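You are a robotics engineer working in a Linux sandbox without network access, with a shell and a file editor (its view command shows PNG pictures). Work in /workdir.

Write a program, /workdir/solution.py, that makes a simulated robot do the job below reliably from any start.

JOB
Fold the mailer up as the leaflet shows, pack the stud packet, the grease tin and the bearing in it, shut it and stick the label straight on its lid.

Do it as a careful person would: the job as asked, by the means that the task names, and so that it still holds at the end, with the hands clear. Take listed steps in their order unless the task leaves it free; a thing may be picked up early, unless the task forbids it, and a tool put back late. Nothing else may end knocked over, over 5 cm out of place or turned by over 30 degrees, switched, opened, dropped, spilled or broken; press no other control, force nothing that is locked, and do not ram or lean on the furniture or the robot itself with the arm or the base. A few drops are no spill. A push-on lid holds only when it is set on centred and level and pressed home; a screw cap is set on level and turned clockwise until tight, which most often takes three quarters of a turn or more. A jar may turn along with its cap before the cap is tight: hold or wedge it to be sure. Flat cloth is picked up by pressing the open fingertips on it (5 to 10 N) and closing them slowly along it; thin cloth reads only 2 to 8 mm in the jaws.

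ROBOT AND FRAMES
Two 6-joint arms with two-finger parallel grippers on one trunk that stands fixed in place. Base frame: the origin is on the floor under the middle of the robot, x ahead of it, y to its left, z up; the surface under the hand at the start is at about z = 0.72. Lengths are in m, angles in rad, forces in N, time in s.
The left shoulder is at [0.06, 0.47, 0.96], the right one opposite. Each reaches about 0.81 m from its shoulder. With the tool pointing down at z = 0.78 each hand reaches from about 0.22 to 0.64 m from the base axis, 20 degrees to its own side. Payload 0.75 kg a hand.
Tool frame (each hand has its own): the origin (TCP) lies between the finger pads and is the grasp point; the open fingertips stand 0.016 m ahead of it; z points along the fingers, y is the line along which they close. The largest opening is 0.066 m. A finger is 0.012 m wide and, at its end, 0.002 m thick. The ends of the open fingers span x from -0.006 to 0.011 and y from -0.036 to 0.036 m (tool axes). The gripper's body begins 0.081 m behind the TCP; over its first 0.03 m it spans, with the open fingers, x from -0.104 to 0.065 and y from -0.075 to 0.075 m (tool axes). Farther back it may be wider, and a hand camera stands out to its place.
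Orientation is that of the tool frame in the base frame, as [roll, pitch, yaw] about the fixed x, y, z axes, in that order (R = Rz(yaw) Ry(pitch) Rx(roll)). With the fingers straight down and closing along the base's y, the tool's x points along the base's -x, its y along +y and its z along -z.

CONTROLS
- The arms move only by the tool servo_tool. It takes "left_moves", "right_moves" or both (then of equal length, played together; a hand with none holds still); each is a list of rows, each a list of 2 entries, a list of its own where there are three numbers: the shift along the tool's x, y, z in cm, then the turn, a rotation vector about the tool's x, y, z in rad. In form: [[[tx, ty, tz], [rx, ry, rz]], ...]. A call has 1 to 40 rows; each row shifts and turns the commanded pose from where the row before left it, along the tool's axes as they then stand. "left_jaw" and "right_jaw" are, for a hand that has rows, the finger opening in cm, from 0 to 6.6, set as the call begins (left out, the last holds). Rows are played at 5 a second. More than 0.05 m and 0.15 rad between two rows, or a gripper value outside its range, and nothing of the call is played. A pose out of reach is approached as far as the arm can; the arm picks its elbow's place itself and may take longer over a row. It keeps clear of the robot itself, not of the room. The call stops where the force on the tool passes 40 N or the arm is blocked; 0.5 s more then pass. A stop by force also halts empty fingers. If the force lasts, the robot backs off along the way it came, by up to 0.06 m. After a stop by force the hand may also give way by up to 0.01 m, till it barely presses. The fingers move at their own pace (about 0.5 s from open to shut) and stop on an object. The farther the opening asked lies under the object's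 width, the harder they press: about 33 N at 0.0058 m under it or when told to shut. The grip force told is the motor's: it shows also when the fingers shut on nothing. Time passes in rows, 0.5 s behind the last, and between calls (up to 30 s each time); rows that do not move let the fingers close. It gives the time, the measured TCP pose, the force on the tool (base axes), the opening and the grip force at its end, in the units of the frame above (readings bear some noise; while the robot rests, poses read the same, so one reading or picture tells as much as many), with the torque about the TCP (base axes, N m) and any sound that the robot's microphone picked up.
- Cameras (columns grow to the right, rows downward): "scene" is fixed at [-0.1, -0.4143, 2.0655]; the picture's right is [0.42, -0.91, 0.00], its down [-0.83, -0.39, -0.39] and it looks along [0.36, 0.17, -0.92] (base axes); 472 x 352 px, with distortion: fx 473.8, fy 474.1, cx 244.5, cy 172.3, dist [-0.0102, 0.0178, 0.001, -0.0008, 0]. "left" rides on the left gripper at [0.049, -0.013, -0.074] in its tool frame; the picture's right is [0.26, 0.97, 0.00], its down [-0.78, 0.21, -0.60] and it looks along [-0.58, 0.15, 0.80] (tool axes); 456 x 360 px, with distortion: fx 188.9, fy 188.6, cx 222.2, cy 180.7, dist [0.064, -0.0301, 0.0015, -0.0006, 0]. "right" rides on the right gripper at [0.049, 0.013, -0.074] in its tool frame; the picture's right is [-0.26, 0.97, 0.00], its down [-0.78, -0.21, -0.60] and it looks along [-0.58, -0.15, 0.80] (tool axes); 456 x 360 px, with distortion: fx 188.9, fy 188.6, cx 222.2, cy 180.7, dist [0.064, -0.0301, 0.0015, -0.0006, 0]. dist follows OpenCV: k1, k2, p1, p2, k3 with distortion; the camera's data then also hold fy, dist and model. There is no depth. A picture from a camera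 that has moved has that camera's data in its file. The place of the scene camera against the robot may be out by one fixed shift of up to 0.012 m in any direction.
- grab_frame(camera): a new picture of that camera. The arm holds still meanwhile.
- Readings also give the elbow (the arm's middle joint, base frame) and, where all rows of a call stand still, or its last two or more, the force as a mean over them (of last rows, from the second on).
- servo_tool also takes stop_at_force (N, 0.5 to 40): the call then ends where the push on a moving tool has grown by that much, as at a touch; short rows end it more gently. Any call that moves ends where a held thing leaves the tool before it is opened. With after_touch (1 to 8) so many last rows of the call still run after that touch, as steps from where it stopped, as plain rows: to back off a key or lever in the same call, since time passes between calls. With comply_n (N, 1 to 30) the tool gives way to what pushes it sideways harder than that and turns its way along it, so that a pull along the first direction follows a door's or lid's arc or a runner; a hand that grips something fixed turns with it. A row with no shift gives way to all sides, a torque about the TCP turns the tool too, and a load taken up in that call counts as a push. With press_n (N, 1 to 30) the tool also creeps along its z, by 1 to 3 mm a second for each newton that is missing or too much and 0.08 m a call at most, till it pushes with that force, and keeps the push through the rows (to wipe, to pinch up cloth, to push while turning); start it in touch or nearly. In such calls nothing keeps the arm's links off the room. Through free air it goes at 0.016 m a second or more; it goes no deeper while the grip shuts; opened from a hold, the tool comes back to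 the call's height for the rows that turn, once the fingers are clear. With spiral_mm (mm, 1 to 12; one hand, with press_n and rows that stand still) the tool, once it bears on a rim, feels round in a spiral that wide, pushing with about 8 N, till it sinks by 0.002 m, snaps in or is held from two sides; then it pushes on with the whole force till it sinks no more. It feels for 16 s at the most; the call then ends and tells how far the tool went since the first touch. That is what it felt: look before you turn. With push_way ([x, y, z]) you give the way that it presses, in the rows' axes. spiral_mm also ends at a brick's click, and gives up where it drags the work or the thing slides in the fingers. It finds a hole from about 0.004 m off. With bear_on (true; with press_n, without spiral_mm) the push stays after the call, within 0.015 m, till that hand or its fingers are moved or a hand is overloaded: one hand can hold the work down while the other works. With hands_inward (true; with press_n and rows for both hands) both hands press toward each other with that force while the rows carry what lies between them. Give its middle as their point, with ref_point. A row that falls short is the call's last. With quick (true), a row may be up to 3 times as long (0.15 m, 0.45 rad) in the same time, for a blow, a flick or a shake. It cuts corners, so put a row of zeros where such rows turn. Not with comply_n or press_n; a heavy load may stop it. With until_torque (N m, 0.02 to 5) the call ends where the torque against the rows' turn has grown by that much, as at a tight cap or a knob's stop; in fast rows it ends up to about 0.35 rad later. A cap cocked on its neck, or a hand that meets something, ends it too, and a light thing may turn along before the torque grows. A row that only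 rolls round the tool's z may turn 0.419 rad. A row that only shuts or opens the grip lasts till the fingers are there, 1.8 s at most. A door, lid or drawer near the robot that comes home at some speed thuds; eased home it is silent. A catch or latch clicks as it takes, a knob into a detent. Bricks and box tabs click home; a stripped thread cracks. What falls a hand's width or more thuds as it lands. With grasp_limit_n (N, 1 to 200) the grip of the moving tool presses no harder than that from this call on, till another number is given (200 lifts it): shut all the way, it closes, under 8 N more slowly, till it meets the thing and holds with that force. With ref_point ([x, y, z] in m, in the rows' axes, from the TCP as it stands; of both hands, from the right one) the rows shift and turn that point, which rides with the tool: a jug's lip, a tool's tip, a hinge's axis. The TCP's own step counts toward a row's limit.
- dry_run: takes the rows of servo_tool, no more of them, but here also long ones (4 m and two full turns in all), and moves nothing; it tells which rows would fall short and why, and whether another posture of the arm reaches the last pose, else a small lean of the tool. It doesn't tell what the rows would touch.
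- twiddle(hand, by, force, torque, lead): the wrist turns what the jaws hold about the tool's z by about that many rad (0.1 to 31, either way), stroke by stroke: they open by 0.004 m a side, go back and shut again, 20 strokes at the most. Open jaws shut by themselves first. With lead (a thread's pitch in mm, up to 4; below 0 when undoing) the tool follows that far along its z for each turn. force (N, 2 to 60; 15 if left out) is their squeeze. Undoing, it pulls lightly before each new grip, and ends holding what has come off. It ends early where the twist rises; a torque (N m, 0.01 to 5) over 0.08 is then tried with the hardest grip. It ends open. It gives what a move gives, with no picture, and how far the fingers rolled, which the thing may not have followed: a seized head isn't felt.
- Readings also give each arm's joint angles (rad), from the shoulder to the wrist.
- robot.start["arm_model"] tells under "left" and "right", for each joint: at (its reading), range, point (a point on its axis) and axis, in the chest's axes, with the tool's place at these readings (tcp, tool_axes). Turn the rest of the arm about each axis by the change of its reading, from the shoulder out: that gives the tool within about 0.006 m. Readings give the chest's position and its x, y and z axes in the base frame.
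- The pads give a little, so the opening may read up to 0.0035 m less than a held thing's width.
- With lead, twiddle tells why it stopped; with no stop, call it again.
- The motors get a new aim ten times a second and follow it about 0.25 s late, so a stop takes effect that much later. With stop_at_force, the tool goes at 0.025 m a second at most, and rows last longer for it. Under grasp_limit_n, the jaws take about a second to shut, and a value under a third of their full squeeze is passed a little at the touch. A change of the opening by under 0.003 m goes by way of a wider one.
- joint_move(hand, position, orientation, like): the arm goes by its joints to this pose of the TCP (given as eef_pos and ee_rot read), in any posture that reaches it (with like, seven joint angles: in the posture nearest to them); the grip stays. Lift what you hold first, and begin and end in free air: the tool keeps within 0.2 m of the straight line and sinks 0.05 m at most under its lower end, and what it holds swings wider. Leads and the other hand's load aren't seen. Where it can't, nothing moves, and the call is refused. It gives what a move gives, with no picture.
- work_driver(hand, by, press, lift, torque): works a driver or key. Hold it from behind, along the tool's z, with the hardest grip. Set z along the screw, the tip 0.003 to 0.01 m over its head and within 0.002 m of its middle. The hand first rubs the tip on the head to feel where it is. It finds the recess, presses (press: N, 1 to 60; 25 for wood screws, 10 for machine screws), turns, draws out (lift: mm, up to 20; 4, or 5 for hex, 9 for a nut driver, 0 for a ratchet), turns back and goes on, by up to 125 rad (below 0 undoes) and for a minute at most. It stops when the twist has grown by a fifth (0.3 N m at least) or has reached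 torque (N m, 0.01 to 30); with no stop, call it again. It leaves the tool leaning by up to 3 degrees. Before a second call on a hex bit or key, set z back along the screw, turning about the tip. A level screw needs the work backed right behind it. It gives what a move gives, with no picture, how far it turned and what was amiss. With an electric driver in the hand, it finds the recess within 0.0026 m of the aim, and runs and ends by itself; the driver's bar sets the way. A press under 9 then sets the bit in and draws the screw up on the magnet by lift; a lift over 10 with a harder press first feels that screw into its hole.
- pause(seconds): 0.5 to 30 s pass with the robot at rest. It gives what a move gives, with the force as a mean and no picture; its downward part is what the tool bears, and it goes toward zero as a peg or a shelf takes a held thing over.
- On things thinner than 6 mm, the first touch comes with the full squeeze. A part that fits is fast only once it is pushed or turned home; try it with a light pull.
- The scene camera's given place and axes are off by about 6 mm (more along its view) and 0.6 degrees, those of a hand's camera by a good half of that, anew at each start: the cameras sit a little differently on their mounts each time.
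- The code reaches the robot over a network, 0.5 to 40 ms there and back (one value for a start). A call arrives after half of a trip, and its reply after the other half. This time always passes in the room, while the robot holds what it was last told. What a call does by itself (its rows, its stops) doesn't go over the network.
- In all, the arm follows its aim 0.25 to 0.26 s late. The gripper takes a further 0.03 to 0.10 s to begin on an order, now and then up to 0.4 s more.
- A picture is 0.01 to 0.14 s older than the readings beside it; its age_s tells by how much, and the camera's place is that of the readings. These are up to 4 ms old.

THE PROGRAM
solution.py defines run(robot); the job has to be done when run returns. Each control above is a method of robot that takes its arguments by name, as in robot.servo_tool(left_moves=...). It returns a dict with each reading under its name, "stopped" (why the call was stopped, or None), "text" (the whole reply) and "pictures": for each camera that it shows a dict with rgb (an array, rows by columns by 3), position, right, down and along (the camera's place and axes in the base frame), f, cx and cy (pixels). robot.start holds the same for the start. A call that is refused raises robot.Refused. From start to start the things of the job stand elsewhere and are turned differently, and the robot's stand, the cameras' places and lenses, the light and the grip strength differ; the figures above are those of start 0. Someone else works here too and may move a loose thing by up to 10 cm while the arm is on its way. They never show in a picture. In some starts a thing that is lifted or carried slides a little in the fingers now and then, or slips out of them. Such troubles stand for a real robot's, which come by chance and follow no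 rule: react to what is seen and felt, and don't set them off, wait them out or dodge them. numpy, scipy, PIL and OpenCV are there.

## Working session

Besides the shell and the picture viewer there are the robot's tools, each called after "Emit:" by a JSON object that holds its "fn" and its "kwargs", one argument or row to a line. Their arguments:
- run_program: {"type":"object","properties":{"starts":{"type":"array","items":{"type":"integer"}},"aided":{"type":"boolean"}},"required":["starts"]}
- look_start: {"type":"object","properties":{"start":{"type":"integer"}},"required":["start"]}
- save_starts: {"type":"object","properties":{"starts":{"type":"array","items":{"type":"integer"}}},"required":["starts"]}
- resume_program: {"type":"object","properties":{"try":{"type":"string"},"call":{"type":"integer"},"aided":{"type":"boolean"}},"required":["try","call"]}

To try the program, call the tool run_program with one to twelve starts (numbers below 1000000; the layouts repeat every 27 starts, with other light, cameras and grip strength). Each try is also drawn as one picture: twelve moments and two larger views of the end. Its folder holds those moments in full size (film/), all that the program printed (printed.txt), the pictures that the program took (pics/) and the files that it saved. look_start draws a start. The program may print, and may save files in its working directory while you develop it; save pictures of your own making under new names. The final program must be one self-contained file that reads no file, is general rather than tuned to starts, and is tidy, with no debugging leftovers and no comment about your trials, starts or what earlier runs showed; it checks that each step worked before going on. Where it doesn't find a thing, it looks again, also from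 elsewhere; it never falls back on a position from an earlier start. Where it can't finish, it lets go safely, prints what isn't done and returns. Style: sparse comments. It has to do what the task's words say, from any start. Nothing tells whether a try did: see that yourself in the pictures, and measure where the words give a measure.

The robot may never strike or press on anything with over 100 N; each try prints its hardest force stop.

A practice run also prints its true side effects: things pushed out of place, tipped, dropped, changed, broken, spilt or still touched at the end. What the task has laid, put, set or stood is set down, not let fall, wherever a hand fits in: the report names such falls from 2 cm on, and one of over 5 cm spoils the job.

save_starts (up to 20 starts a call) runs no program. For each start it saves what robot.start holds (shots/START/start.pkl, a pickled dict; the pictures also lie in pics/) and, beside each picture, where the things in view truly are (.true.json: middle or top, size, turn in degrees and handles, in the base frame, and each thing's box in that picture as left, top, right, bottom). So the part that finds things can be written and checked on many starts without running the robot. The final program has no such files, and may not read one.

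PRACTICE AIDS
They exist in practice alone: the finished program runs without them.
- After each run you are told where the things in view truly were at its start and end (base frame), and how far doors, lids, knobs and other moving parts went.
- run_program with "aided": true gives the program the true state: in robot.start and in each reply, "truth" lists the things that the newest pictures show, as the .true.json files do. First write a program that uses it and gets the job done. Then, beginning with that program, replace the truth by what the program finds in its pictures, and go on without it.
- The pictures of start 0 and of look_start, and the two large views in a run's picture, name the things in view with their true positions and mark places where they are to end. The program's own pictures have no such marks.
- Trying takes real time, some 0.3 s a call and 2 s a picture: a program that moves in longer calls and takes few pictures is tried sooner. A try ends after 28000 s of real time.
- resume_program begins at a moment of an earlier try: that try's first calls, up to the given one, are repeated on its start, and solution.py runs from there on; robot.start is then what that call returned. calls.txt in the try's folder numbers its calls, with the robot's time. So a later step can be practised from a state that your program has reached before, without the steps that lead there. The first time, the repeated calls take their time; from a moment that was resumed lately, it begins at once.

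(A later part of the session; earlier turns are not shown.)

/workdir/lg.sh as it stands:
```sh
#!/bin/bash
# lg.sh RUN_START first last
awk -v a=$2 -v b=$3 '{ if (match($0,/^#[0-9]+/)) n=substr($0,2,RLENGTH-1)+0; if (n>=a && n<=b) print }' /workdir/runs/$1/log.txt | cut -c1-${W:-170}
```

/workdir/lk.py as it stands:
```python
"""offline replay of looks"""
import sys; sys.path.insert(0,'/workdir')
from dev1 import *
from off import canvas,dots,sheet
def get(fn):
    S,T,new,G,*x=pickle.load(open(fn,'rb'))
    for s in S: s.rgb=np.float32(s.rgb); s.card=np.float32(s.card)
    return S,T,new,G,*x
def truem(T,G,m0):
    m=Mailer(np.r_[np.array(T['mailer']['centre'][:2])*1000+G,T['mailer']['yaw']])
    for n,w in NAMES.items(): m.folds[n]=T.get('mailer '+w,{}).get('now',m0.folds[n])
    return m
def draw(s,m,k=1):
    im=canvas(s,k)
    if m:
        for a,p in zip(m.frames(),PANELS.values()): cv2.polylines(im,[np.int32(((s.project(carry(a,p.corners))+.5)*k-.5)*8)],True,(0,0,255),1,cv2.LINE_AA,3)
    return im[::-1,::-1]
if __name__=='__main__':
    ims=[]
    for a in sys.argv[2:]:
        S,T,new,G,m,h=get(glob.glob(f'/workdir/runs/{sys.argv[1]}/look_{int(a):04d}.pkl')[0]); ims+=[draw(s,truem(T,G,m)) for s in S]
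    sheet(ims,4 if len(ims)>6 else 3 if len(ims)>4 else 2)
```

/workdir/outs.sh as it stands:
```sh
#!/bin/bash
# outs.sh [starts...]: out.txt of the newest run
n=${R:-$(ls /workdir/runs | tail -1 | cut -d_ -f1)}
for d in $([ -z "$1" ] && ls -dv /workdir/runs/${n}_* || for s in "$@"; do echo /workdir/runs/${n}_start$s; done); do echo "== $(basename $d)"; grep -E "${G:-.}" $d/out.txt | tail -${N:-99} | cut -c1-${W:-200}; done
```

```bash
cd /workdir && export W=120; echo OK8; ./lg.sh 063_start8 275 280; for s in 14 20 25 7; do echo S$s; grep -E 'L\(-2(12|24) -5 |L\(-114 -5' runs/063_start$s/log.txt | tail -3 | cut -c1-100; done; echo S24; ./lg.sh 063_start24 248 255;./lg.sh 063_start24 261 267; ./lg.sh 063_start24 273 281;  python3 lk.py 063_start8 324 333 339 355
```

```text
OK8
#275 R(224 -5 10) e(0 -2 0) F(2 -2 2) o50 M(2 -1 0) 
#276 R(224 -5 10) e(-1 1 -1) F(1 -4 2) o50 M(2 -1 0) 
#277 R(224 -5 10) e(-1 1 -1) F(-2 3 -3) o50 M(2 -1 0) 
#278 R(224 -5 10) e(0 1 1) F(-2 3 -3) o50 M(2 -1 0) 
#279 R(212 -5 3) e(5 0 -2) F(11 -7 7) o50 M(2 -1 0) 
#280 R(114 -5 112) e(-2 -2 1) F(5 -4 1) o50 M(1 -1 0) lbe=83 lfe=98 riw=27 row=64 rwt=10 
S14
#372 L(-224 -5 10) e(-1 -1 0) F(2 3 -2) o50 M(-1 0 0) 
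#373 L(-212 -5 3) e(1 0 0) F(-5 -4 3) o50 M(-1 0 0) liw=14 low=4 lwt=7 
#374 L(-114 -5 112) e(5 -2 1) F(-3 -3 0) o50 M(-1 0 0) 
S20
#382 L(-224 -5 10) e(-1 1 -1) F(-2 -3 2) o50 M(-1 -1 0) 
#383 L(-212 -5 3) e(1 1 0) F(-3 -5 3) o50 M(-1 -1 0) liw=12 lwt=12 
#384 L(-114 -5 112) e(3 0 1) F(-4 -5 1) o50 M(-1 0 0) 
S25
#352 L(-224 -5 10) e(0 0 -1) F(1 0 1) o50 M(0 0 0) 
#353 L(-212 -5 3) e(-4 3 -2) F(-9 -5 3) o50 M(0 1 0) 
#354 L(-114 -5 112) e(3 1 1) F(-3 -4 0) o50 M(0 1 0)t1 liw=27 low=64 lwt=10 
S7
#355 L(-224 -5 10) e(0 0 0) F(1 4 -3) o50 M(0 -2 -1) 
#356 L(-212 -5 3) e(-6 0 -1) F(-10 -3 3) o50 M(0 -2 -1) 
#357 L(-114 -5 112) e(0 0 3) F(-3 -3 1) o50 M(0 -1 -1) liw=22 low=66 lwt=9 
S24
#248 R(185 -22 10) e(1 0 3) F(0 2 1) M(-1 0 0) 
#249 R(185 -22 10) e(2 -2 -2) F(3 -3 0) M(-1 0 0) 
#250 R(185 -22 10) e(0 0 0) F(2 -1 -2) M(-1 0 0) 
#251 R(185 -22 4) e(1 -1 -1) F(6 -4 14) M(-1 0 0) 
#252 R(185 -22 4) e(2 -2 -2) F(-4 3 4) M(0 -1 0) 
#253 R(185 -22 2) e(4 -3 -2) F(4 -4 16) M(0 -1 0) 
#254 R(185 -22 2) e(0 -2 -2) F(3 -1 14) o57 M(0 -1 0) 
#255 R(185 -22 2) e(2 -2 -1) F(4 -1 5) M(-2 0 0) 
#261 R(185 -22 10) e(1 0 1) F(0 1 2) M(0 0 1) 
#262 R(185 -22 10) e(0 -1 -1) F(3 -2 1) M(0 0 1) 
#263 R(185 -22 4) e(2 -2 -1) F(2 -1 11) M(0 0 1) 
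#264 R(185 -22 4) e(3 -3 -2) F(-3 3 4) M(1 -1 1) 
#265 R(185 -22 2) e(5 -3 -2) F(5 -4 18) M(1 -1 1) 
#266 R(185 -22 2) e(1 -2 -1) F(3 -2 16) o56 M(1 -1 1) 
#267 R(185 -22 2) e(2 -2 -1) F(1 0 3) M(-2 0 0) 
#273 R(185 -22 10) e(1 -1 3) F(0 0 1) M(0 0 0) 
#274 R(185 -22 10) e(-1 0 -1) F(3 -3 1) M(0 0 0) 
#275 R(185 -22 10) e(-1 1 -1) F(-4 2 -2) M(0 0 0) 
#276 R(185 -22 10) e(1 -1 -1) F(-5 3 -3) M(0 0 0) 
#277 R(185 -22 4) e(4 -2 -2) F(3 -2 10) M(0 0 0) 
#278 R(185 -22 4) e(4 -2 -2) F(-2 3 4) M(0 0 0) 
#279 R(185 -22 2) e(5 -2 -1) F(6 -6 19) M(0 0 0) 
#280 R(185 -22 2) e(1 -1 -1) F(2 -2 15) o56 M(1 0 0) 
#281 R(185 -22 2) e(2 -1 -1) F(3 -2 6) M(-3 0 0) 
```

View /workdir/v/a.png

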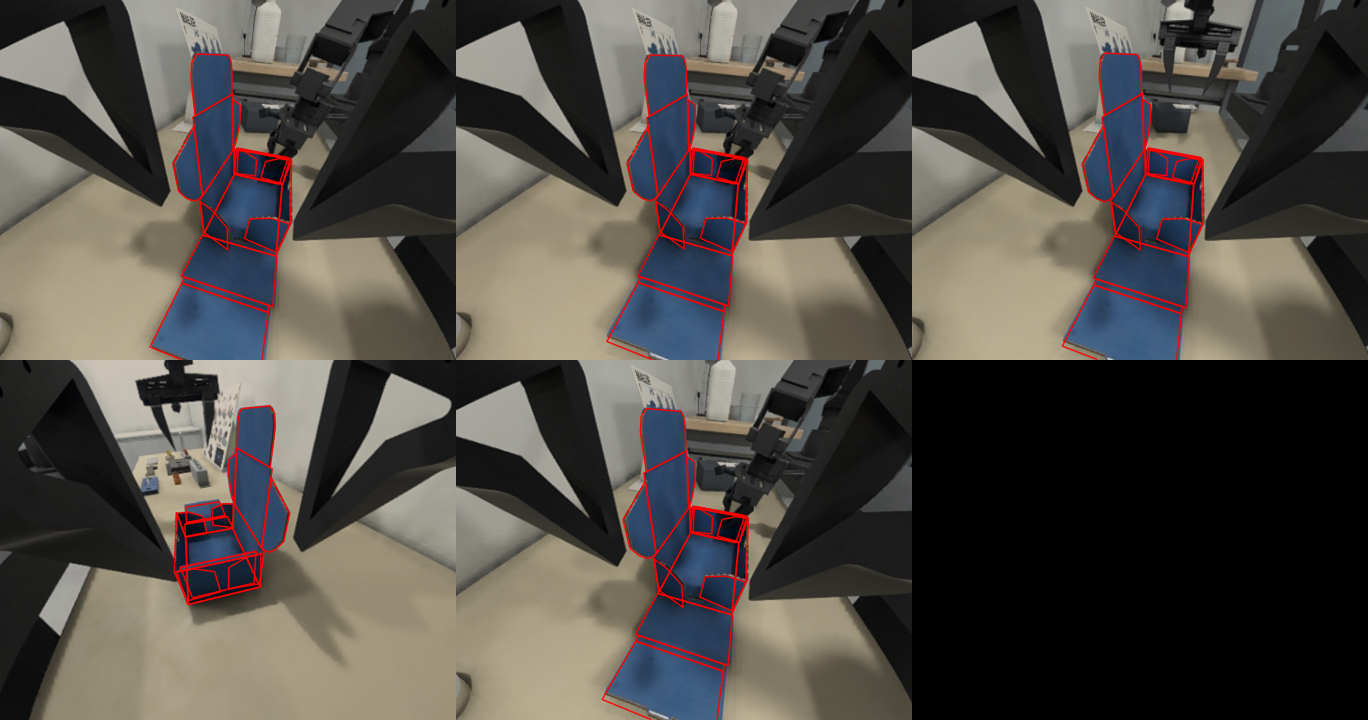

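```bash
cd /workdir && export W=120; G='look|REC' W=130 ./outs.sh 21 | sed -n '13,22p'; n=$(grep -n 'L(-225 -5 60)' runs/063_start21/log.txt | head -1 | grep -o '#[0-9]*' | tr -d '#'); ./lg.sh 063_start21 $((n-1)) $((n+17)) | grep -v '^ck\|^look\|L(-190'; grep -h -E 'L\(-(30|29|31|2[0-9]|3[0-9]) -7[0-9] [12][0-9]\)|L\(-9[0-9] 16[0-9] [12][0-9]\)' runs/063_start{1,7,8}/log.txt | grep ' o[45]' | cut -c1-100
```

```text
look#256 t495 (0.95) (378 28 -90) e(0 0 0) fw 76? riw 10 lfe 92/102
look#264 t506 (0.93) (379 29 -90) e(1 1 0) fw 93 bw 84 rbe 91? lfe 91/102 lbe 85/94
look#271 t521 (0.92) (379 29 -90) e(0 1 0) row 28? lfe 92/102 lbe 86/94
RECOVER#277 Failed('stopped in row 3 (right hand): the force on the tool passed its limit at 43 N (the readings are from after the
look#289 t551 (0.83) (388 77 -97) e(0 -1 -1) fw 85? bw 78? row 76? rwt 39/87 riw 14/93 lfe 90/101
look#297 t561 (0.96) (388 77 -97) e(0 -1 -1) rbe 86/92 row 51 rwt 39/21 riw 14/36 lfe 90/100
look#306 t576 (0.96) (383 25 -90) e(0 -1 0) rwt 39/21 riw 14/37 lfe 100?
look#314 t586 (0.77) (382 24 -91) e(-1 -2 -1) bw 93 rbe 92? row 69? rwt 21? riw 14/36 lfe 92/100
look#345 t631 (0.84) (386 26 -90) e(0 -1 -1) bw 81? row 50 rwt 4/87 riw 14/93 llw 3
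look#353 t641 (0.92) (386 26 -90) e(0 -1 -1) rbe 86/93 row 50/36 rwt 4/12 riw 14/37
#465 L(-114 -5 112) e(1 0 2) F(-4 -3 1) o50 M(-1 0 1) liw=27 low=64 lwt=10 
#466 L(-225 -5 60) e(0 0 1) F(2 3 -2) o50 M(-1 0 1) liw=14 lwt=1 
#470 L(-248 -15 45) e(-1 0 0) F(0 2 1) M(-1 0 1) 
#471 L(-99 -14 103) e(2 -1 1) F(-4 -2 2) M(-1 0 1) liw=25 low=90 lwt=8 
#472 L(-105 -15 66) e(2 -1 -3) F(-4 -1 8) M(-1 0 1) lbe=96 liw=31 lwt=62 
#473 L(-103 -15 58) e(-1 -1 -1) F(-1 -2 12) M(-1 0 1) liw=63 lwt=66 
#474 L(-103 -15 45) e(1 0 2) F(6 0 8) M(-1 0 1) liw=86 lwt=61 
#475 L(-105 -15 28) e(4 1 4) F(6 -1 8) M(-1 0 1) lbe=92 liw=103 lwt=56 
#476 L(-88 -15 28) e(2 -2 1) F(-2 -1 3) o32 M(-10 -6 1) lbe=89 liw=99 lwt=52 rfe=85 
#477 L(-82 -15 28) e(-6 1 0) F(-9 -3 5) o15 M(-7 -5 1) liw=116 rfe=88 
#478 L(-82 -15 28) e(-5 2 1) F(-2 -1 4) o14 M(-5 -4 0) lfe=90 
#479 L(-85 -15 28) e(-5 2 0) F(-8 -4 8) o9 M(-5 -4 0) liw=123 lwt=55 
#480 L(-82 -15 28) e(0 -1 -1) F(5 2 0) o26 M(-5 -4 0) liw=115 lwt=40 
#481 L(-82 -15 28) e(-4 1 -1) F(0 1 1) o13 M(-4 -3 0) liw=124 lwt=48 rfe=90 
#482 L(-82 -15 28) e(-4 1 0) F(-1 0 2) o13 M(-4 -3 0) 
#483 L(-85 -15 28) e(-3 1 -1) F(-5 -1 5) o11 M(-4 -3 0) lwt=52 
#193 L(-30 -75 21) e(-2 -2 -1) F(-5 -6 22) o58 M(-1 0 1) fw=37 
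#230 L(-95 168 20) e(1 0 0) F(-3 -4 18) o55 M(0 0 2) llw=42 
#133 L(-30 -75 21) e(-3 -2 -1) F(-5 -4 21) o58 M(-1 -1 -1) fw=37 
#170 L(-95 168 20) e(0 -3 -1) F(-4 -4 14) o52 M(1 0 0) llw=40 
#124 L(-30 -75 21) e(-2 -1 -1) F(-4 -4 22) o58 M(1 1 0) fw=37 
#162 L(-95 168 20) e(3 -2 -2) F(-1 0 13) o50 M(0 -1 -1) llw=6 
#178 L(-95 168 20) e(0 -3 -1) F(-6 -3 16) o52 M(0 0 -1) llw=45 
```

```bash
cd /workdir && export W=120; ./lg.sh 063_start21 257 278 | grep -v '^ck\|^look\|R(190'; G='look|REC' W=130 ./outs.sh 1 | grep -A3 -m1 'row '; n=$(grep -n 'R(225 -5 60)' runs/063_start1/log.txt | head -1 | grep -o '#[0-9]*' | tr -d '#'); ./lg.sh 063_start1 $((n-11)) $((n+14)) | grep -v '^ck\|^look\|R(190\|R(224'; for s in 7 8 14 18 20 25; do grep -h -m1 'L(-70 0 48)' runs/063_start$s/log.txt; grep -h -m1 -A1 'R(99 -14 103)' runs/063_start$s/log.txt; done | cut -c1-100
```

```text
#257 L(-70 3 75) e(-1 -4 2) F(-3 -3 2) M(0 0 0) fw=73 l=0 
#258 L(-70 3 60) e(0 -2 1) F(-2 -1 16) M(0 0 0) 
#259 L(-70 0 56) e(-1 1 3) F(1 5 19) o50 M(0 0 0) bw=72 fw=82 lbe=86 
#260 L(-70 0 52) e(-1 0 4) F(-2 -2 21) o36 M(0 0 0) bw=80 fw=88 
#261 L(-70 0 48) e(-1 -1 5) F(-7 -4 25) o26 M(0 0 0) bw=84 fw=93 
#265 R(224 -5 10) e(0 1 0) F(2 -3 2) o50 M(1 -1 0) 
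#266 R(212 -5 3) e(5 1 -2) F(10 -5 8) o50 M(1 -1 0) 
#267 R(114 -5 112) e(-1 0 2) F(5 -3 0) o50 M(1 -1 0) riw=27 row=63 rwt=10 
#268 R(225 -5 60) e(1 2 0) F(-2 4 -3) o50 M(1 -1 0) riw=14 rwt=1 
#272 R(248 -15 45) e(1 1 1) F(1 0 2) M(1 0 0) 
#273 R(99 -14 103) e(-2 -1 2) F(5 -2 1) M(1 0 0) rfe=90 riw=25 row=90 rwt=8 
#274 R(105 -15 66) e(-2 1 -3) F(3 0 8) M(1 0 0) rbe=89 rwt=67 
#275 R(103 -15 58) e(-1 1 6) F(7 -7 20) M(1 0 0) riw=19 rwt=73 
#276 R(103 -15 45) e(-1 2 19) F(8 -11 33) o64 M(1 0 0) 
#277 R(105 -15 28) e(-3 2 37) F(4 -2 4) M(1 0 0) 
  !#277 stopped in row 3 (right hand): the force on the tool passed its limit at 43 N (the readings are from after the s
RECOVER#277 Failed('stopped in row 3 (right hand): the force on the tool passed its limit at 43 N (the readings are from
#278 L(-69 -1 48) e(2 0 9) F(0 -1 4) o39 M(1 0 0) lbe=90 lfe=95 rbe=96 riw=22 rwt=70 
look#363 t660 (0.92) (378 26 -91) e(1 1 -2) row 29? lfe 88/100
RECOVER#369 Failed('stopped in row 3 (right hand): the force on the tool passed its limit at 41 N (the readings are from after the
look#381 t690 (0.84) (388 76 -97) e(0 0 -1) fw 87? bw 80? row 75? rwt 38/87 riw 14/93 lfe 87/99
look#389 t700 (0.97) (388 76 -97) e(0 -1 -1) rbe 84/92 row 51 rwt 38/24 riw 14/33 lfe 87/98
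#349 L(-70 3 75) e(-2 -1 2) F(-2 -3 2) M(-1 0 1) 
#350 L(-70 3 60) e(1 -1 1) F(-1 -3 15) M(-1 0 1) bw=66 lbe=94 
#351 L(-70 0 56) e(1 -3 2) F(2 3 20) o51 M(-1 0 1) bw=77 
#352 L(-70 0 52) e(1 -2 3) F(-2 -3 21) o36 M(-1 0 1) bw=83 fw=88 
#353 L(-70 0 48) e(0 -3 4) F(-4 -3 23) o26 M(-1 0 1) bw=86 fw=93 lbe=92 
#358 R(212 -5 3) e(4 0 -2) F(12 -7 6) o50 M(1 -1 2) 
#359 R(114 -5 112) e(-3 -1 1) F(5 -3 1) o50 M(1 -1 2) riw=27 row=64 rwt=10 
#360 R(225 -5 60) e(-1 2 2) F(-2 3 -2) o50 M(1 -1 2) riw=14 rwt=1 
#364 R(248 -15 45) e(-2 0 2) F(0 1 2) M(1 -1 2) 
#365 R(99 -14 103) e(-3 -3 2) F(6 -3 2) M(1 -1 2) rfe=90 riw=24 row=90 rwt=8 
#366 R(105 -15 66) e(-2 -2 -4) F(4 -1 8) M(1 -1 2) lbe=94 rbe=90 rwt=67 
#367 R(103 -15 58) e(0 -1 6) F(8 -6 21) o65 M(1 -1 2) riw=21 rwt=70 
#368 R(103 -15 45) e(-1 -1 19) F(9 -11 34) o63 M(1 -1 2) 
#369 R(105 -15 28) e(-3 1 37) F(3 -1 5) M(0 1 2) 
  !#369 stopped in row 3 (right hand): the force on the tool passed its limit at 41 N (the readings are from after the s
RECOVER#369 Failed('stopped in row 3 (right hand): the force on the tool passed its limit at 41 N (the readings are from
#370 L(-68 -1 48) e(2 -2 7) F(0 -1 3) o38 M(0 1 2) lbe=97 lfe=91 
#371 R(102 -14 65) e(-2 0 2) F(1 -1 -2) M(0 1 2) rbe=91 rwt=64 
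#372 L(-109 -1 77) e(5 9 27) F(2 3 -3) o39 M(-1 1 2) lbe=91 lfe=87 rwt=61 
#373 L(-109 -1 127) e(3 6 25) F(0 -1 -2) o39 M(-1 1 2) bw=80 fw=84 
#374 M(-1 2 2) rbe=90 rwt=59 
#263 L(-70 0 48) e(1 -1 4) F(-3 -4 22) o25 M(0 -1 -1) bw=83 fw=86 
#275 R(99 -14 103) e(-4 -2 2) F(5 -3 2) M(0 -1 0) riw=25 row=90 rwt=8 
#276 R(105 -15 66) e(-1 -3 -9) F(3 0 5) M(0 -1 0) rbe=89 riw=31 row=86 rwt=84 
#271 L(-70 0 48) e(0 2 4) F(-3 -2 21) o24 M(1 0 0) bw=86 fw=84 
#286 R(99 -14 103) e(-3 -3 0) F(6 -3 1) M(1 -1 -1) lbe=85 riw=25 row=90 rwt=9 
#287 R(105 -15 66) e(1 -3 -9) F(3 0 5) M(1 -1 -1) lfe=100 rbe=89 riw=30 row=86 rwt=85 
#257 L(-70 0 48) e(2 1 5) F(-5 -5 24) o24 M(-1 -2 0) bw=87 fw=82 lbe=85 lfe=99 
#269 R(99 -14 103) e(-3 -4 2) F(5 -2 2) M(1 -1 0) lbe=89 rfe=90 riw=25 row=90 rwt=8 
#270 R(105 -15 66) e(0 -3 -5) F(3 1 5) M(1 -1 0) rbe=89 riw=30 row=88 rwt=71 
#317 L(-70 0 48) e(-1 1 3) F(-3 -4 23) o23 M(-1 0 0) bw=90 fw=90 
#331 R(99 -14 103) e(0 -3 2) F(5 -1 1) M(1 0 0) lbe=92 rfe=89 riw=24 row=89 rwt=8 
#332 R(105 -15 66) e(1 -2 -8) F(4 1 5) M(1 0 0) lfe=98 rbe=89 riw=28 row=85 rwt=85 
#271 L(-70 0 48) e(-2 1 4) F(-4 -4 24) o24 M(0 0 0) bw=88 fw=90 lfe=94 
#283 R(99 -14 103) e(-4 -2 2) F(5 -2 1) M(1 -1 1) rfe=90 riw=25 row=90 rwt=8 
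#284 R(105 -15 66) e(-1 -4 -8) F(4 0 6) M(1 -1 1) riw=29 row=87 rwt=84 
#284 L(-70 0 48) e(3 4 5) F(-3 -4 24) o24 M(0 0 0) bw=85 fw=82 lbe=84 
#299 R(99 -14 103) e(-3 -3 -1) F(5 -3 2) M(0 -1 0) riw=24 row=90 rwt=9 
#300 R(105 -15 66) e(-1 -3 -7) F(3 0 5) M(0 -1 0) rbe=89 riw=28 rwt=82 
```

```bash
cd /workdir && export W=120; G='packed stud' ./outs.sh 7 18 25; G='look' W=130 ./outs.sh 7 | grep -E 'tf|lw 9' | head -4;  ./lg.sh 063_start7 555 566 | grep -v '^ck\|^look'; ./lg.sh 063_start25 524 534 | grep -v '^ck\|^look\|!'; grep -m1 -A10 'L(-8 41 138)' runs/063_start18/log.txt | cut -c1-120
```

```text
== 063_start7
  packed stud packet True gr(25 28 11 -54) be(23 -23 11 -14) st(-27 -2 11 92)
== 063_start18
  packed stud packet True gr(23 28 11 -2) be(20 -21 11 51) st(-31 -3 11 94)
== 063_start25
  packed stud packet True gr(26 29 11 259) be(24 -21 11 112) st(-27 0 11 -90)
look#413 t772 (0.94) (392 54 -90) e(0 0 1) tf 62 rfe 89/80 rwt 83/71 lfe 85?
look#433 t813 (0.93) (388 56 -89) e(0 0 1) rfe 89/79 rlw 94/97 rwt 82/68 lfe 89/84
look#453 t855 (0.92) (384 53 -90) e(0 0 0) rfe 89/76 rwt 82/65 llw 95
look#536 t1010 (0.94) (351 49 -89) e(1 0 0) bw 90? l 6? tf 72? rfe 73? rwt 82/65
#555 L(-8 71 169) e(2 -2 -1) F(-2 -7 2) M(0 0 0) tf=65 
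#556 L(-8 41 138) e(-1 -3 -10) F(3 7 0) M(0 0 0) l=9 tf=102 
#557 L(-8 36 130) e(-2 -4 -8) F(2 6 2) o54 M(0 -3 0) tf=125 
#558 L(-8 14 120) e(-5 1 -10) F(2 5 0) o51 M(0 -11 1) bw=91 tf=134 
#559 L(-8 -4 103) e(-4 3 -2) F(-1 1 5) o51 M(-1 -22 -2) tf=130 
#560 L(-8 -10 93) e(-5 5 0) F(0 3 4) o56 M(-1 -28 -3) l=5 tf=87 
#561 L(-8 -13 85) e(-4 8 5) F(-2 2 7) o53 M(-1 -28 -3) l=10 tf=89 
#562 L(-8 -15 78) e(-1 7 8) F(-2 -1 17) o53 M(4 -25 -3) l=19 tf=86 
#563 L(-8 -21 89) e(1 8 9) F(0 -2 18) M(-1 -31 -10) l=6 tf=79 
#564 L(-8 -23 81) e(2 11 17) F(-4 0 29) M(-1 -31 -10)t1 l=7 
#565 L(-8 -24 73) e(3 15 24) F(-5 0 35) M(-1 -31 -10)t5 l=13 
#566 L(-8 -24 73) e(4 15 26) F(-1 -1 3) M(-1 -31 -10) l=5 tf=82 
  !#566 stopped in row 1 (left hand): the force on the tool passed its limit at 43 N (the readings are from after the st
RECOVER#566 Failed('stopped in row 1 (left hand): the force on the tool passed its limit at 43 N (the readings are from 
#524 L(-8 41 138) e(0 -1 -7) F(2 6 0) M(-1 1 0) bw=88 l=6 tf=97 
#525 L(-8 36 130) e(1 -4 -7) F(2 4 2) o54 M(-1 1 0) bw=91 l=8 tf=123 
#526 L(-8 14 120) e(-2 3 -4) F(3 5 2) o54 M(-1 -2 1) l=13 tf=125 
#527 L(-8 -4 103) e(-3 6 0) F(3 5 2) o54 M(0 -16 2) l=8 
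#528 L(-8 -10 93) e(-1 6 4) F(-1 2 6) o54 M(1 -16 2) l=18 
#529 L(-8 -13 85) e(0 5 7) F(0 2 7) o54 M(2 -16 2) l=26 
#530 L(-8 -15 78) e(2 5 8) F(-2 -1 13) o55 M(3 -16 1) l=33 
#531 L(-8 -21 89) e(-1 16 9) F(1 3 14) M(2 -21 1) l=5 tf=88 
#532 L(-8 -23 81) e(0 18 17) F(-1 3 26) M(1 -21 1) 
#533 L(-8 -24 73) e(1 19 25) F(-8 -1 35) M(2 -21 1) l=7 
#534 L(-8 -24 73) e(1 19 25) F(1 0 2) M(2 -21 1) 
RECOVER#534 Failed('stopped in row 1 (left hand): the force on the tool passed its limit at 42 N (the readings are from 
#584 L(-8 41 138) e(-4 -2 -7) F(2 7 0) M(-1 0 0) bw=88 l=7 tf=98 
#585 L(-8 36 130) e(-3 -7 -7) F(2 5 3) o54 M(-1 -5 2) l=10 tf=124 
#586 L(-8 14 120) e(-6 -3 -9) F(3 6 0) o53 M(-2 -12 2) bw=91 l=8 tf=132 
#587 L(-8 -4 103) e(-6 4 -1) F(1 4 3) o53 M(-2 -17 3) l=11 tf=128 
#588 L(-8 -10 93) e(-4 3 2) F(0 3 7) o54 M(-1 -17 3) l=22 
#589 L(-8 -13 85) e(-3 3 5) F(-1 1 7) o54 M(0 -16 3) l=30 
#590 L(-8 -15 78) e(-1 3 6) F(-4 -1 13) o55 M(0 -16 2) l=37 
#591 L(-8 -21 89) e(-4 14 7) F(-1 3 13) M(-1 -21 2) l=8 tf=103 
#592 L(-8 -23 81) e(-3 15 14) F(-3 3 24) M(-1 -22 1) 
#593 L(-8 -24 73) e(-2 16 22) F(-5 -2 34) M(-1 -22 1) 
#594 L(-8 -24 73) e(-3 16 24) F(-3 -3 4) M(-1 -22 1) 
```

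```bash
cd /workdir && wc -l src/*.py && cat src/a_core.py
```

```text
  328 src/a_core.py
  319 src/b_sight.py
  172 src/c_bench.py
  387 src/d_fold.py
  210 src/e_pack.py
   90 src/f_label.py
   34 src/g_job.py
 1540 total
"""Fold the mailer, pack it, shut it and label it.

Lengths are in mm and z counts from the table top. A hand's pose is
(x, y, z, lean_x, lean_y, spin, push_x, push_y, push_z): where its fingertips are, how far the
fingers lean from straight down and are turned about the vertical, in degrees, and the force in N
with which they are to push. The mailer's axes are u along its length and v from front to back.
"""
from contextlib import suppress

import cv2
import numpy as np
from scipy.ndimage import gaussian_filter1d
from scipy.optimize import least_squares

TABLE = 720.0
STAND_X, STAND_Z, WALL_X = 177.0, 113.0, 650.0
TIP = np.array([2.5, 0.0, 16.0])
JOINTS = [0, 1, 3, 4, 5, 6]
FRICTION = np.array([5.0, 11.0, 7.5, 3.5, 3.0, 5.0]) / 1000
STIFFNESS = np.array([100, 250, 240, 50, 150, 40]) * 1000.0
DOWN = np.diag([-1.0, 1.0, -1.0])
U, V, Z = np.eye(3)
# Spread of an arm's errors: joint zeros, base shift and tilt, link lengths, camera shift and turn.
SPREAD = np.r_[[0.015] * 3, [0.05] * 3, [5.0] * 3, [0.006] * 2, [3.0] * 2, [4.0] * 3, [0.006] * 3]
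# Boxes round one half of the shut hand, from its fingertips: three for the finger, then rail, camera, bracket and wrist.
HAND = np.array([[(-7, 0, -16), (9, 7, 0)], [(-10, 0, -40), (20, 17, -16)], [(-20, 0, -97), (30, 29, -40)], [(-24, 0, -120), (18, 75, -97)],
                 [(0, 0, -110), (63, 23, -84)], [(-110, 0, -146), (0, 22, -94)], [(-30, 0, -240), (30, 35, -120)]], float)


class Failed(Exception):
    pass


def turn(vector):
    return cv2.Rodrigues(np.asarray(vector, float))[0]


def turn_of(rotation):
    skew = np.array([rotation[2, 1] - rotation[1, 2], rotation[0, 2] - rotation[2, 0], rotation[1, 0] - rotation[0, 1]])
    if np.trace(rotation) > 2.9999:
        return skew / 2
    return cv2.Rodrigues(np.ascontiguousarray(rotation))[0].ravel()


def frame(position=(0, 0, 0), rotation=np.eye(3)):
    result = np.eye(4)
    result[:3, :3], result[:3, 3] = rotation, position
    return result


def flat(x, y, yaw):
    return frame((x, y, 0), turn((0, 0, np.radians(yaw))))


def nudge(six):
    return frame(six[:3], turn(six[3:]))


def inverse(a):
    return frame(-a[:3, 3] @ a[:3, :3], a[:3, :3].T)


def carry(a, points):
    return np.asarray(points, float) @ a[:3, :3].T + a[:3, 3]


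def heading(degrees):
    return np.array([np.cos(np.radians(degrees)), np.sin(np.radians(degrees))])


def bearing(vector):
    return np.degrees(np.arctan2(vector[1], vector[0]))


def wrap(degrees, period=360):
    return (degrees + period / 2) % period - period / 2


def pose_frame(pose):
    lean_x, lean_y, spin = np.radians(pose[3:6])
    return frame(pose[:3], turn((lean_y, -lean_x, 0)) @ turn((0, 0, spin)) @ DOWN)


def full(pose):
    return np.r_[pose, np.zeros(9 - len(pose))]


def shifted(pose, *by):
    return full(pose) + full(by)


def raised(pose, by):
    return shifted(pose, 0, 0, by)


def backed(pose, by):
    return shifted(pose, *(-by * pose_frame(pose)[:3, 2]))


def poses(path):
    return [full(pose) for pose in ([path] if np.isscalar(path[0]) else path)]


def pushing(pose, *force):
    return np.r_[pose[:6], force]


def frame_pose(a, near):
    """The pose of a fingertip frame, with the spin that lies nearest to near."""
    lean = a[:2, 2] * np.arccos(np.clip(-a[2, 2], -1, 1)) / max(np.hypot(*a[:2, 2]), 1e-9)
    spin = bearing(-turn((-lean[1], lean[0], 0)) @ a[:3, 0])
    return np.r_[a[:3, 3], np.degrees(lean), near + wrap(spin - near), 0, 0, 0]


def swing(point, axis, degrees):
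    rotation = turn(np.asarray(axis) * np.radians(degrees))
    return frame(point - rotation @ point, rotation)


def swung(pose, point, axis, degrees):
    return frame_pose(swing(point, axis, degrees) @ pose_frame(pose), pose[5])


def placed(place, pose):
    """A pose given in the axes of a thing at place = (x, y, yaw), in the table's axes."""
    a, pose = flat(*place), full(pose)
    return np.r_[carry(a, pose[:3]), a[:2, :2] @ pose[3:5], pose[5] + place[2], a[:3, :3] @ pose[6:]]


def relative(place, pose):
    return placed((*inverse(flat(*place))[:2, 3], -place[2]), pose)


def clearance(pose, points, opening=66):
    local = carry(inverse(pose_frame(pose)), points)[:, None].repeat(len(HAND), 1)
    local[..., 1] = np.abs(local[..., 1])
    local[:, :3, 1] -= opening / 2
    return np.maximum(HAND[:, 0] - local, local - HAND[:, 1]).max(-1).min()


def mirrored(pose):
    return full(pose) * (-1, 1, 1, -1, 1, -1, -1, 1, 1) + full((0, 0, 0, 0, 0, 180))


def squared(axes):
    u, _, v = np.linalg.svd(np.array(axes).T)
    return u @ v


def camera_frame(picture):
    return frame(np.array(picture["position"]) * 1000 - (0, 0, TABLE), squared([picture[key] for key in ("right", "down", "along")]))


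class Arm:
    """One arm's kinematics, its calibrated errors and what it was last told."""

    def __init__(self, name, start):
        model = start["arm_model"][name]
        chest = np.array(start["chest position"]) * 1000 - (0, 0, TABLE)
        self.name = name
        self.side = -1 if name == "left" else 1
        self.zero = np.array(model["at"])[JOINTS]
        self.limits = np.array(model["range"])[JOINTS]
        self.points = np.array(model["point"])[JOINTS] * 1000 + chest
        axes = np.array(model["axis"])[JOINTS]
        self.axes = axes / np.linalg.norm(axes, axis=1)[:, None]
        self.home = frame(np.array(model["tcp"]) * 1000 + chest, squared(model["tool_axes"]))
        self.errors = np.zeros(len(SPREAD))
        self.read(start)
        self.restart()
        self.mount = inverse(self.reading) @ camera_frame(start["pictures"][name])

    def chain(self, q):
        a, points, axes = np.eye(4), [], []
        for point, axis, angle in zip(self.points, self.axes, q - self.zero):
            points.append(carry(a, point))
            axes.append(a[:3, :3] @ axis)
            rotation = turn(axis * angle)
            a = a @ frame(point - rotation @ point, rotation)
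        return a @ self.home, np.array(points), np.array(axes)

    def tool(self, q, errors=None):
        """Where the tool truly is at these joint readings."""
        e = self.errors if errors is None else errors
        a, p, _ = self.chain(q + e[:6])
        a[:3, 3] += (e[11] * (p[2] - p[1]) + e[12] * (p[4] - p[2])) / 300 - p[1]
        return frame(p[1] + e[6:9], turn((e[9], e[10], 0))) @ a

    def solve(self, goal, q, errors=None):
        q = q.copy()
        for _ in range(40):
            a = self.tool(q, errors)
            miss = np.r_[goal[:3, 3] - a[:3, 3], 300 * turn_of(goal[:3, :3] @ a[:3, :3].T)]
            if np.abs(miss).max() < 0.03:
                break
            _, points, axes = self.chain(q)
            jacobian = np.hstack([np.cross(axes, a[:3, 3] - points), 300 * axes])
            step = np.linalg.solve(jacobian @ jacobian.T + 20 * np.eye(6), jacobian @ miss)
            q = np.clip(q + step / max(1, np.abs(step).max() / 0.3), *self.limits.T)
        return q, np.abs(miss).max()

    def joints_for(self, pose, q):
        return self.solve(pose_frame(pose) @ frame(-TIP), q)

    def overreach(self, pose):
        return np.linalg.norm(backed(pose, 216)[:3] - self.points[1]) - 594

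    def drawn_in(self, pose):
        """The pose, brought toward the shoulder if it lies near the end of the arm's reach."""
        return shifted(pose, *(heading(bearing(self.points[1] - pose[:3])) * max(self.overreach(pose) + 10, 0)))

    def sag(self, q, push):
        """How far the joints yield to the arm's weight and to the hand's push."""
        a, p, axes = self.chain(q)
        wrist = np.cross(axes, p[4] - p)[:, 2]
        tool = np.cross(axes, a[:3, 3] - p)
        return (wrist * (0, 25, 34, 0, 0, 0) + tool[:, 2] * (0, 16, 6, 20, 0, 0)) * 1e-6 + tool @ push / STIFFNESS

    def read(self, reply):
        roll, pitch, yaw = reply[self.name + "_ee_rot"]
        rotation = turn((0, 0, yaw)) @ turn((0, pitch, 0)) @ turn((roll, 0, 0))
        self.reading = frame(np.array(reply[self.name + "_eef_pos"]) * 1000 - (0, 0, TABLE), rotation)
        angles = np.array(reply[self.name + "_joint angles"])[JOINTS]
        self.q = self.solve(self.reading, angles, 0 * SPREAD)[0]
        self.force = np.array(reply[self.name + "_ft_force"])
        self.opening = reply[self.name + "_opening"] * 1000

    def restart(self):
        """Take the measured pose as the commanded one."""
        self.command = self.reading
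        self.aim_q = self.q
        self.way = np.zeros(6)
        self.trim = np.zeros(6)
        self.aim = self.pose()

    def pose(self):
        return frame_pose(self.tool(self.q) @ frame(TIP), np.degrees(self.side * (self.q[0] - self.q[5])))

    def step_to(self, pose, q):
        """The step of the command that brings the soft joints to q, leading them by their sag and friction."""
        self.trim *= np.exp(-np.abs(q - self.aim_q) / 0.2)
        self.way = np.clip(self.way + (q - self.aim_q) / 0.001, -1, 1)
        self.aim, self.aim_q = pose, q
        before = self.command
        self.command = self.chain(q + self.sag(q, pose[6:]) + FRICTION * self.way + self.trim)[0]
        return inverse(before) @ self.command


class Hands:
    """Moves both arms along paths of poses."""

    def __init__(self, robot):
        self.robot = robot
        self.left, self.right = self.arms = [Arm(name, robot.start) for name in ("left", "right")]
        self.reply = robot.start
        self.clicks = 0

    def call(self, control, **arguments):
        try:
            self.reply = getattr(self.robot, control)(**arguments)
        except self.robot.Refused as reason:
            raise Failed(reason) from None
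        self.clicks += "click" in str(self.reply.get("heard"))
        for arm in self.arms:
            arm.read(self.reply)
        return self.reply

    def other(self, arm):
        return self.left if arm is self.right else self.right

    def plan(self, paths, pace):
        """Poses and joints row by row, in step for all the arms given."""
        plans = {arm: [(arm.aim, arm.aim_q)] for arm in paths}
        for leg in range(max(map(len, paths.values()))):
            ends = {arm: (plans[arm][-1][0], path[min(leg, len(path) - 1)]) for arm, path in paths.items()}
            count = max(max(np.linalg.norm((b - a)[:3]) / pace, np.linalg.norm((b - a)[3:6]) / 6.5, 1) for a, b in ends.values())
            for arm, (a, b) in ends.items():
                for pose in np.linspace(a, b, int(np.ceil(count)) + 1)[1:]:
                    q, miss = arm.joints_for(pose, plans[arm][-1][1])
                    if miss > 2 or q[4] < 0.15:
                        raise Failed(f"the {arm.name} hand can't reach {np.round(pose[:6])}")
                    plans[arm].append((pose, q))
        return {arm: rows[1:] for arm, rows in plans.items()}

    def move(self, paths, pace=30, jaws=None, **options):
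        """Follow the paths at pace mm a row. Tells whether a stop that was asked for ended it."""
        jaws = jaws or {}
        plans = self.plan({arm: poses(paths.get(arm, arm.aim)) for arm in [*paths, *jaws]}, pace)
        options.update({arm.name + "_jaw": opening / 10 for arm, opening in jaws.items()})
        rows = {arm: [] for arm in plans}
        for targets in zip(*plans.values()):
            travel = max(np.abs(q - arm.aim_q).max() for arm, (_, q) in zip(plans, targets))
            steps = [arm.step_to(*target) for arm, target in zip(plans, targets)]
            steps = [(step[:3, 3] / 10, turn_of(step[:3, :3])) for step in steps]
            parts = 1 + int(max(max(np.linalg.norm(t) / 4.9, np.linalg.norm(r) / 0.148, travel / 0.17) for t, r in steps))
            for arm, (t, r) in zip(plans, steps):
                rows[arm] += [[(t @ turn(r * k / parts) / parts).tolist(), (r / parts).tolist()] for k in range(parts)]
        for first in range(0, max(map(len, rows.values())), 40):
            reply = self.call("servo_tool", **options, **{arm.name + "_moves": rows[arm][first:first + 40] for arm in rows})
            if reply["stopped"] or "short" in reply["text"]:
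                for arm in plans:
                    arm.restart()
                if reply["stopped"] and "stop_at_force" in options:
                    return True
                raise Failed(reply["stopped"] or "a hand fell short of its aim")
        return False

    def settle(self, arm, within=0.8, tries=3):
        """Trim the command until the fingertips are at their aim."""
        for _ in range(tries):
            if np.linalg.norm((arm.pose() - arm.aim)[:3]) < within:
                break
            miss = arm.aim_q - arm.q
            wrong = np.abs(miss) > (0.001, 0.001, 0.0015, 0.003, 0.003, 0.01)
            arm.trim += miss * (wrong & (miss * arm.way > 0))
            arm.way = np.where(wrong, np.sign(miss), arm.way)
            self.move({arm: arm.aim})

    def anchor(self, arm, pose):
        """Go to a pose by an absolute order, so that the commanded pose is known."""
        q = self.plan({arm: [full(pose)]}, 60)[arm][-1][1]
        goal = arm.chain(q)[0]
        angles = [np.arctan2(goal[2, 1], goal[2, 2]), -np.arcsin(goal[2, 0]), np.arctan2(goal[1, 0], goal[0, 0])]
        self.call("joint_move", hand=arm.name, position=((goal[:3, 3] + (0, 0, TABLE)) / 1000).tolist(),
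                  orientation=[float(a) for a in angles], like=np.insert(q, 2, 0).tolist())
        arm.restart()
        if not self.reply["stopped"]:
            arm.command, arm.aim, arm.aim_q = goal, full(pose), q
```

```bash
cd /workdir && cat src/c_bench.py
```

```text
from b_sight import *

VIEWS = [(220, 20, 140, -50, 20, 70), (70, -50, 190, -30, -20, 80), (120, -20, 60, -40, -30, 110), (130, -50, 120, -40, 0, 220),
         (160, 20, 80, -50, -30, 210), (210, 0, 80, 0, 30, 210), (140, 120, 130, 0, 10, 260), (180, 100, 170, 20, 20, 190)]
WATCH, FROM_FRONT, FROM_LOW = (190, 0, 150, -20, 0, 180), (120, -70, 170, -14, 12, 140), (180, 0, 100, -68, 0, 180)
HEIGHTS = {"label": 75}
STAND = np.vstack([grid([x], np.arange(-700, 701, 10), z)[0] for x, z in [(STAND_X - 15 * k, STAND_Z) for k in range(6)] + [(STAND_X, z) for z in (53, 73, 93)]])


class Bench(Hands):
    """The hands with their cameras, and what is known of the things on the table."""

    def __init__(self, robot):
        super().__init__(robot)
        self.mailer = Mailer((330, -100, -90))
        self.station = np.array([384.0, 50, -90])
        self.places, self.sightings, self.things = [], [], {}

    def shoot(self, *arms):
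        self.move({arm: [arm.aim] * 2 for arm in arms})
        return [Shot(self.robot.grab_frame(camera=arm.name)["pictures"][arm.name], arm) for arm in arms]

    def work(self, paths, pace=30, jaws=None, place=None, **options):
        """Follow paths in the mailer's axes. They are written for the right hand; the left takes their mirror image."""
        place = self.mailer.place if place is None else place
        self.move({arm: [placed(place, p if arm is self.right else mirrored(p)) for p in poses(path)] for arm, path in paths.items()}, pace, jaws, **options)

    def go(self, arm, path, pace=30, jaw=None, **options):
        self.work({arm: path}, pace, None if jaw is None else {arm: jaw}, **options)

    def both(self, path, pace=30, jaw=None, **options):
        self.work(dict.fromkeys(self.arms, path), pace, None if jaw is None else dict.fromkeys(self.arms, jaw), **options)

    def grip(self, arm, opening, limit=200):
        self.move({}, jaws={arm: opening}, grasp_limit_n=limit)

    def wait(self, seconds):
        self.call("pause", seconds=seconds)

    def adjust(self, sightings):
        """Fit the arms' errors and the blank's places to the sightings."""
        count = len(SPREAD)

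        def unpack(state):
            return dict(zip(self.arms, state[:2 * count].reshape(2, -1) * SPREAD)), state[2 * count:].reshape(-1, 3)

        def misfit(state):
            errors, places = unpack(state)
            misses = []
            for shot, series, camera, weight in sightings:
                a = inverse(flat(*places[series]) @ camera) @ shot.camera(errors[shot.arm])
                misses.append(weight @ np.r_[a[:3, 3], turn_of(a[:3, :3])])
            return np.r_[np.ravel(misses), state[:2 * count]]

        state = np.r_[self.left.errors / SPREAD, self.right.errors / SPREAD, np.ravel(self.places)]
        for scale in (30, 3):
            state = least_squares(misfit, state, loss="soft_l1", f_scale=scale, x_scale="jac", max_nfev=15).x
        errors, places = unpack(state)
        self.places, self.mailer.place = list(places), places[-1]
        for arm in self.arms:
            arm.errors = errors[arm]
        return misfit(state)

    def align(self, shift):
        for arm in self.arms:
            arm.errors[6] += shift
        self.mailer.place = self.mailer.place + (shift, 0, 0)

    def calibrate(self, place, lift):
        """Picture the flat blank from many sides to learn where the hands truly are."""
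        known = [arm.errors for arm in self.arms]
        for _ in range(3):
            shots = []
            for view in VIEWS:
                self.both(raised(view, lift), place=place)
                shots += self.shoot(*self.arms)
            self.mailer.hunt(shots[::3], 208, 180, 16)
            self.mailer.hunt(shots, 16, 8)
            series, rough = len(self.places), []
            self.places.append(self.mailer.place)
            for shot in shots:
                alone = Mailer(self.mailer.place)
                alone.hunt([shot], 54, 12, 6)
                rough.append((shot, alone.sighting(shot, (16, 10, 6, 3))))
            self.adjust(self.sightings + [(shot, series, *seen) for shot, seen in rough if seen])
            fine = [(shot, series, *seen) for shot in shots if (seen := self.mailer.sighting(shot, (5, 3, 3)))]
            if all(sum(shot.arm is arm for shot, *_ in fine) >= 5 for arm in self.arms):
                self.sightings += fine
                self.adjust(self.sightings)
                self.align(STAND_X - stand_edge(shots))
                return
            self.left.errors, self.right.errors = known
        raise Failed("the flat mailer wasn't seen well enough")

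    def begin(self):
        for arm in self.arms:
            self.anchor(arm, shifted(arm.aim, 0, 0, max(10, 240 - arm.aim[2])))
        self.both((220, 0, 260, 0, 0, 90), jaw=66, place=(320, -90, -90))
        self.calibrate((320, -90, -90), 60)

    def look(self, *hinges, arms=None, views=()):
        """Find the mailer again, with the angles of its hinges; those named may be far from what was expected."""
        arms, mailer = arms or self.arms, self.mailer
        for span, lift in ((16, 0), (120, 0), (120, 70)):
            x, y, yaw = mailer.place
            place, shots = (np.clip(x, 280, 400), np.clip(y, -200, 200), yaw if abs(yaw + 90) < 15 else -90), []
            for view in (*views, WATCH):
                self.work(dict.fromkeys(arms, [raised(WATCH, lift), raised(view, lift)]), jaws=dict.fromkeys(arms, 66), place=place)
                shots += self.shoot(*arms)
            mailer.hunt(shots, span, span / 4)
            for hinge in hinges:
                mailer.gauge(shots, hinge)
            if mailer.fit(shots, {name: 10 for name, angle in mailer.folds.items() if angle or name in hinges}) > 0.6:
                return shots
        raise Failed("the mailer wasn't found")

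    def notice(self, shot, name, xs, ys):
        score, place = spot(shot, name, xs, ys, frame(HEIGHTS.get(name, 17) * Z))
        if score > 0.7:
            self.things[name] = place
        return score > 0.7

    def notice_again(self, shot, name):
        return self.notice(shot, name, *(self.things[name][:2, None] + (-120, 120)))

    def survey(self, names, views, ys):
        """Look down from one place after another until all these things have been seen."""
        for x, y, z in views:
            arm = self.left if y > 0 else self.right
            self.travel(arm, (x, y, z, 0, 0, 0))
            shot, = self.shoot(arm)
            names = [name for name in names if not self.notice(shot, name, (STAND_X, WALL_X), np.clip((y - 250, y + 250), *ys))]
            if not names:
                return
        raise Failed(f"the {names[0]} wasn't found")

    def route(self, arm, pose):
        """A path to the pose that passes over all that stands on the table."""
        top = max(np.vstack(self.mailer.bodies())[:, 2].max() + 20, 110)
        return [arm.drawn_in(backed(p, max(top - p[2], 0) / max(-pose_frame(p)[2, 2], 0.8))) for p in (arm.aim, pose)] + [full(pose)]

    def retire(self, arm):
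        self.move({arm: self.route(arm, (330, -300 * arm.side, 200, 0, 0, 0))})

    def travel(self, arm, pose, jaw=66):
        other = self.other(arm)
        if other.side * other.aim[1] > -180 and arm.side * (pose[1] - other.aim[1]) > -300:
            self.retire(other)
        self.move({arm: self.route(arm, pose)}, jaws={arm: jaw})

    def recover(self):
        """Let go and draw both hands back into free air."""
        for arm in self.arms:
            with suppress(Failed):
                self.grip(arm, min(arm.opening + 14, 66))
        for arm in self.arms:
            for way in (backed, raised):
                with suppress(Failed):
                    self.move({arm: arm.drawn_in(way(pushing(arm.aim, 0, 0, 0), np.clip(240 - arm.aim[2], 0, 50)))}, 12)
            with suppress(Failed):
                self.anchor(arm, arm.drawn_in(raised(arm.aim, 10)))

    def achieve(self, what, step, done, tries=3):
        """Repeat a step until done() sees that it has worked."""
        for _ in range(tries):
            try:
                step()
            except Failed:
                self.recover()
            if done():
                return
        raise Failed(what)
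```

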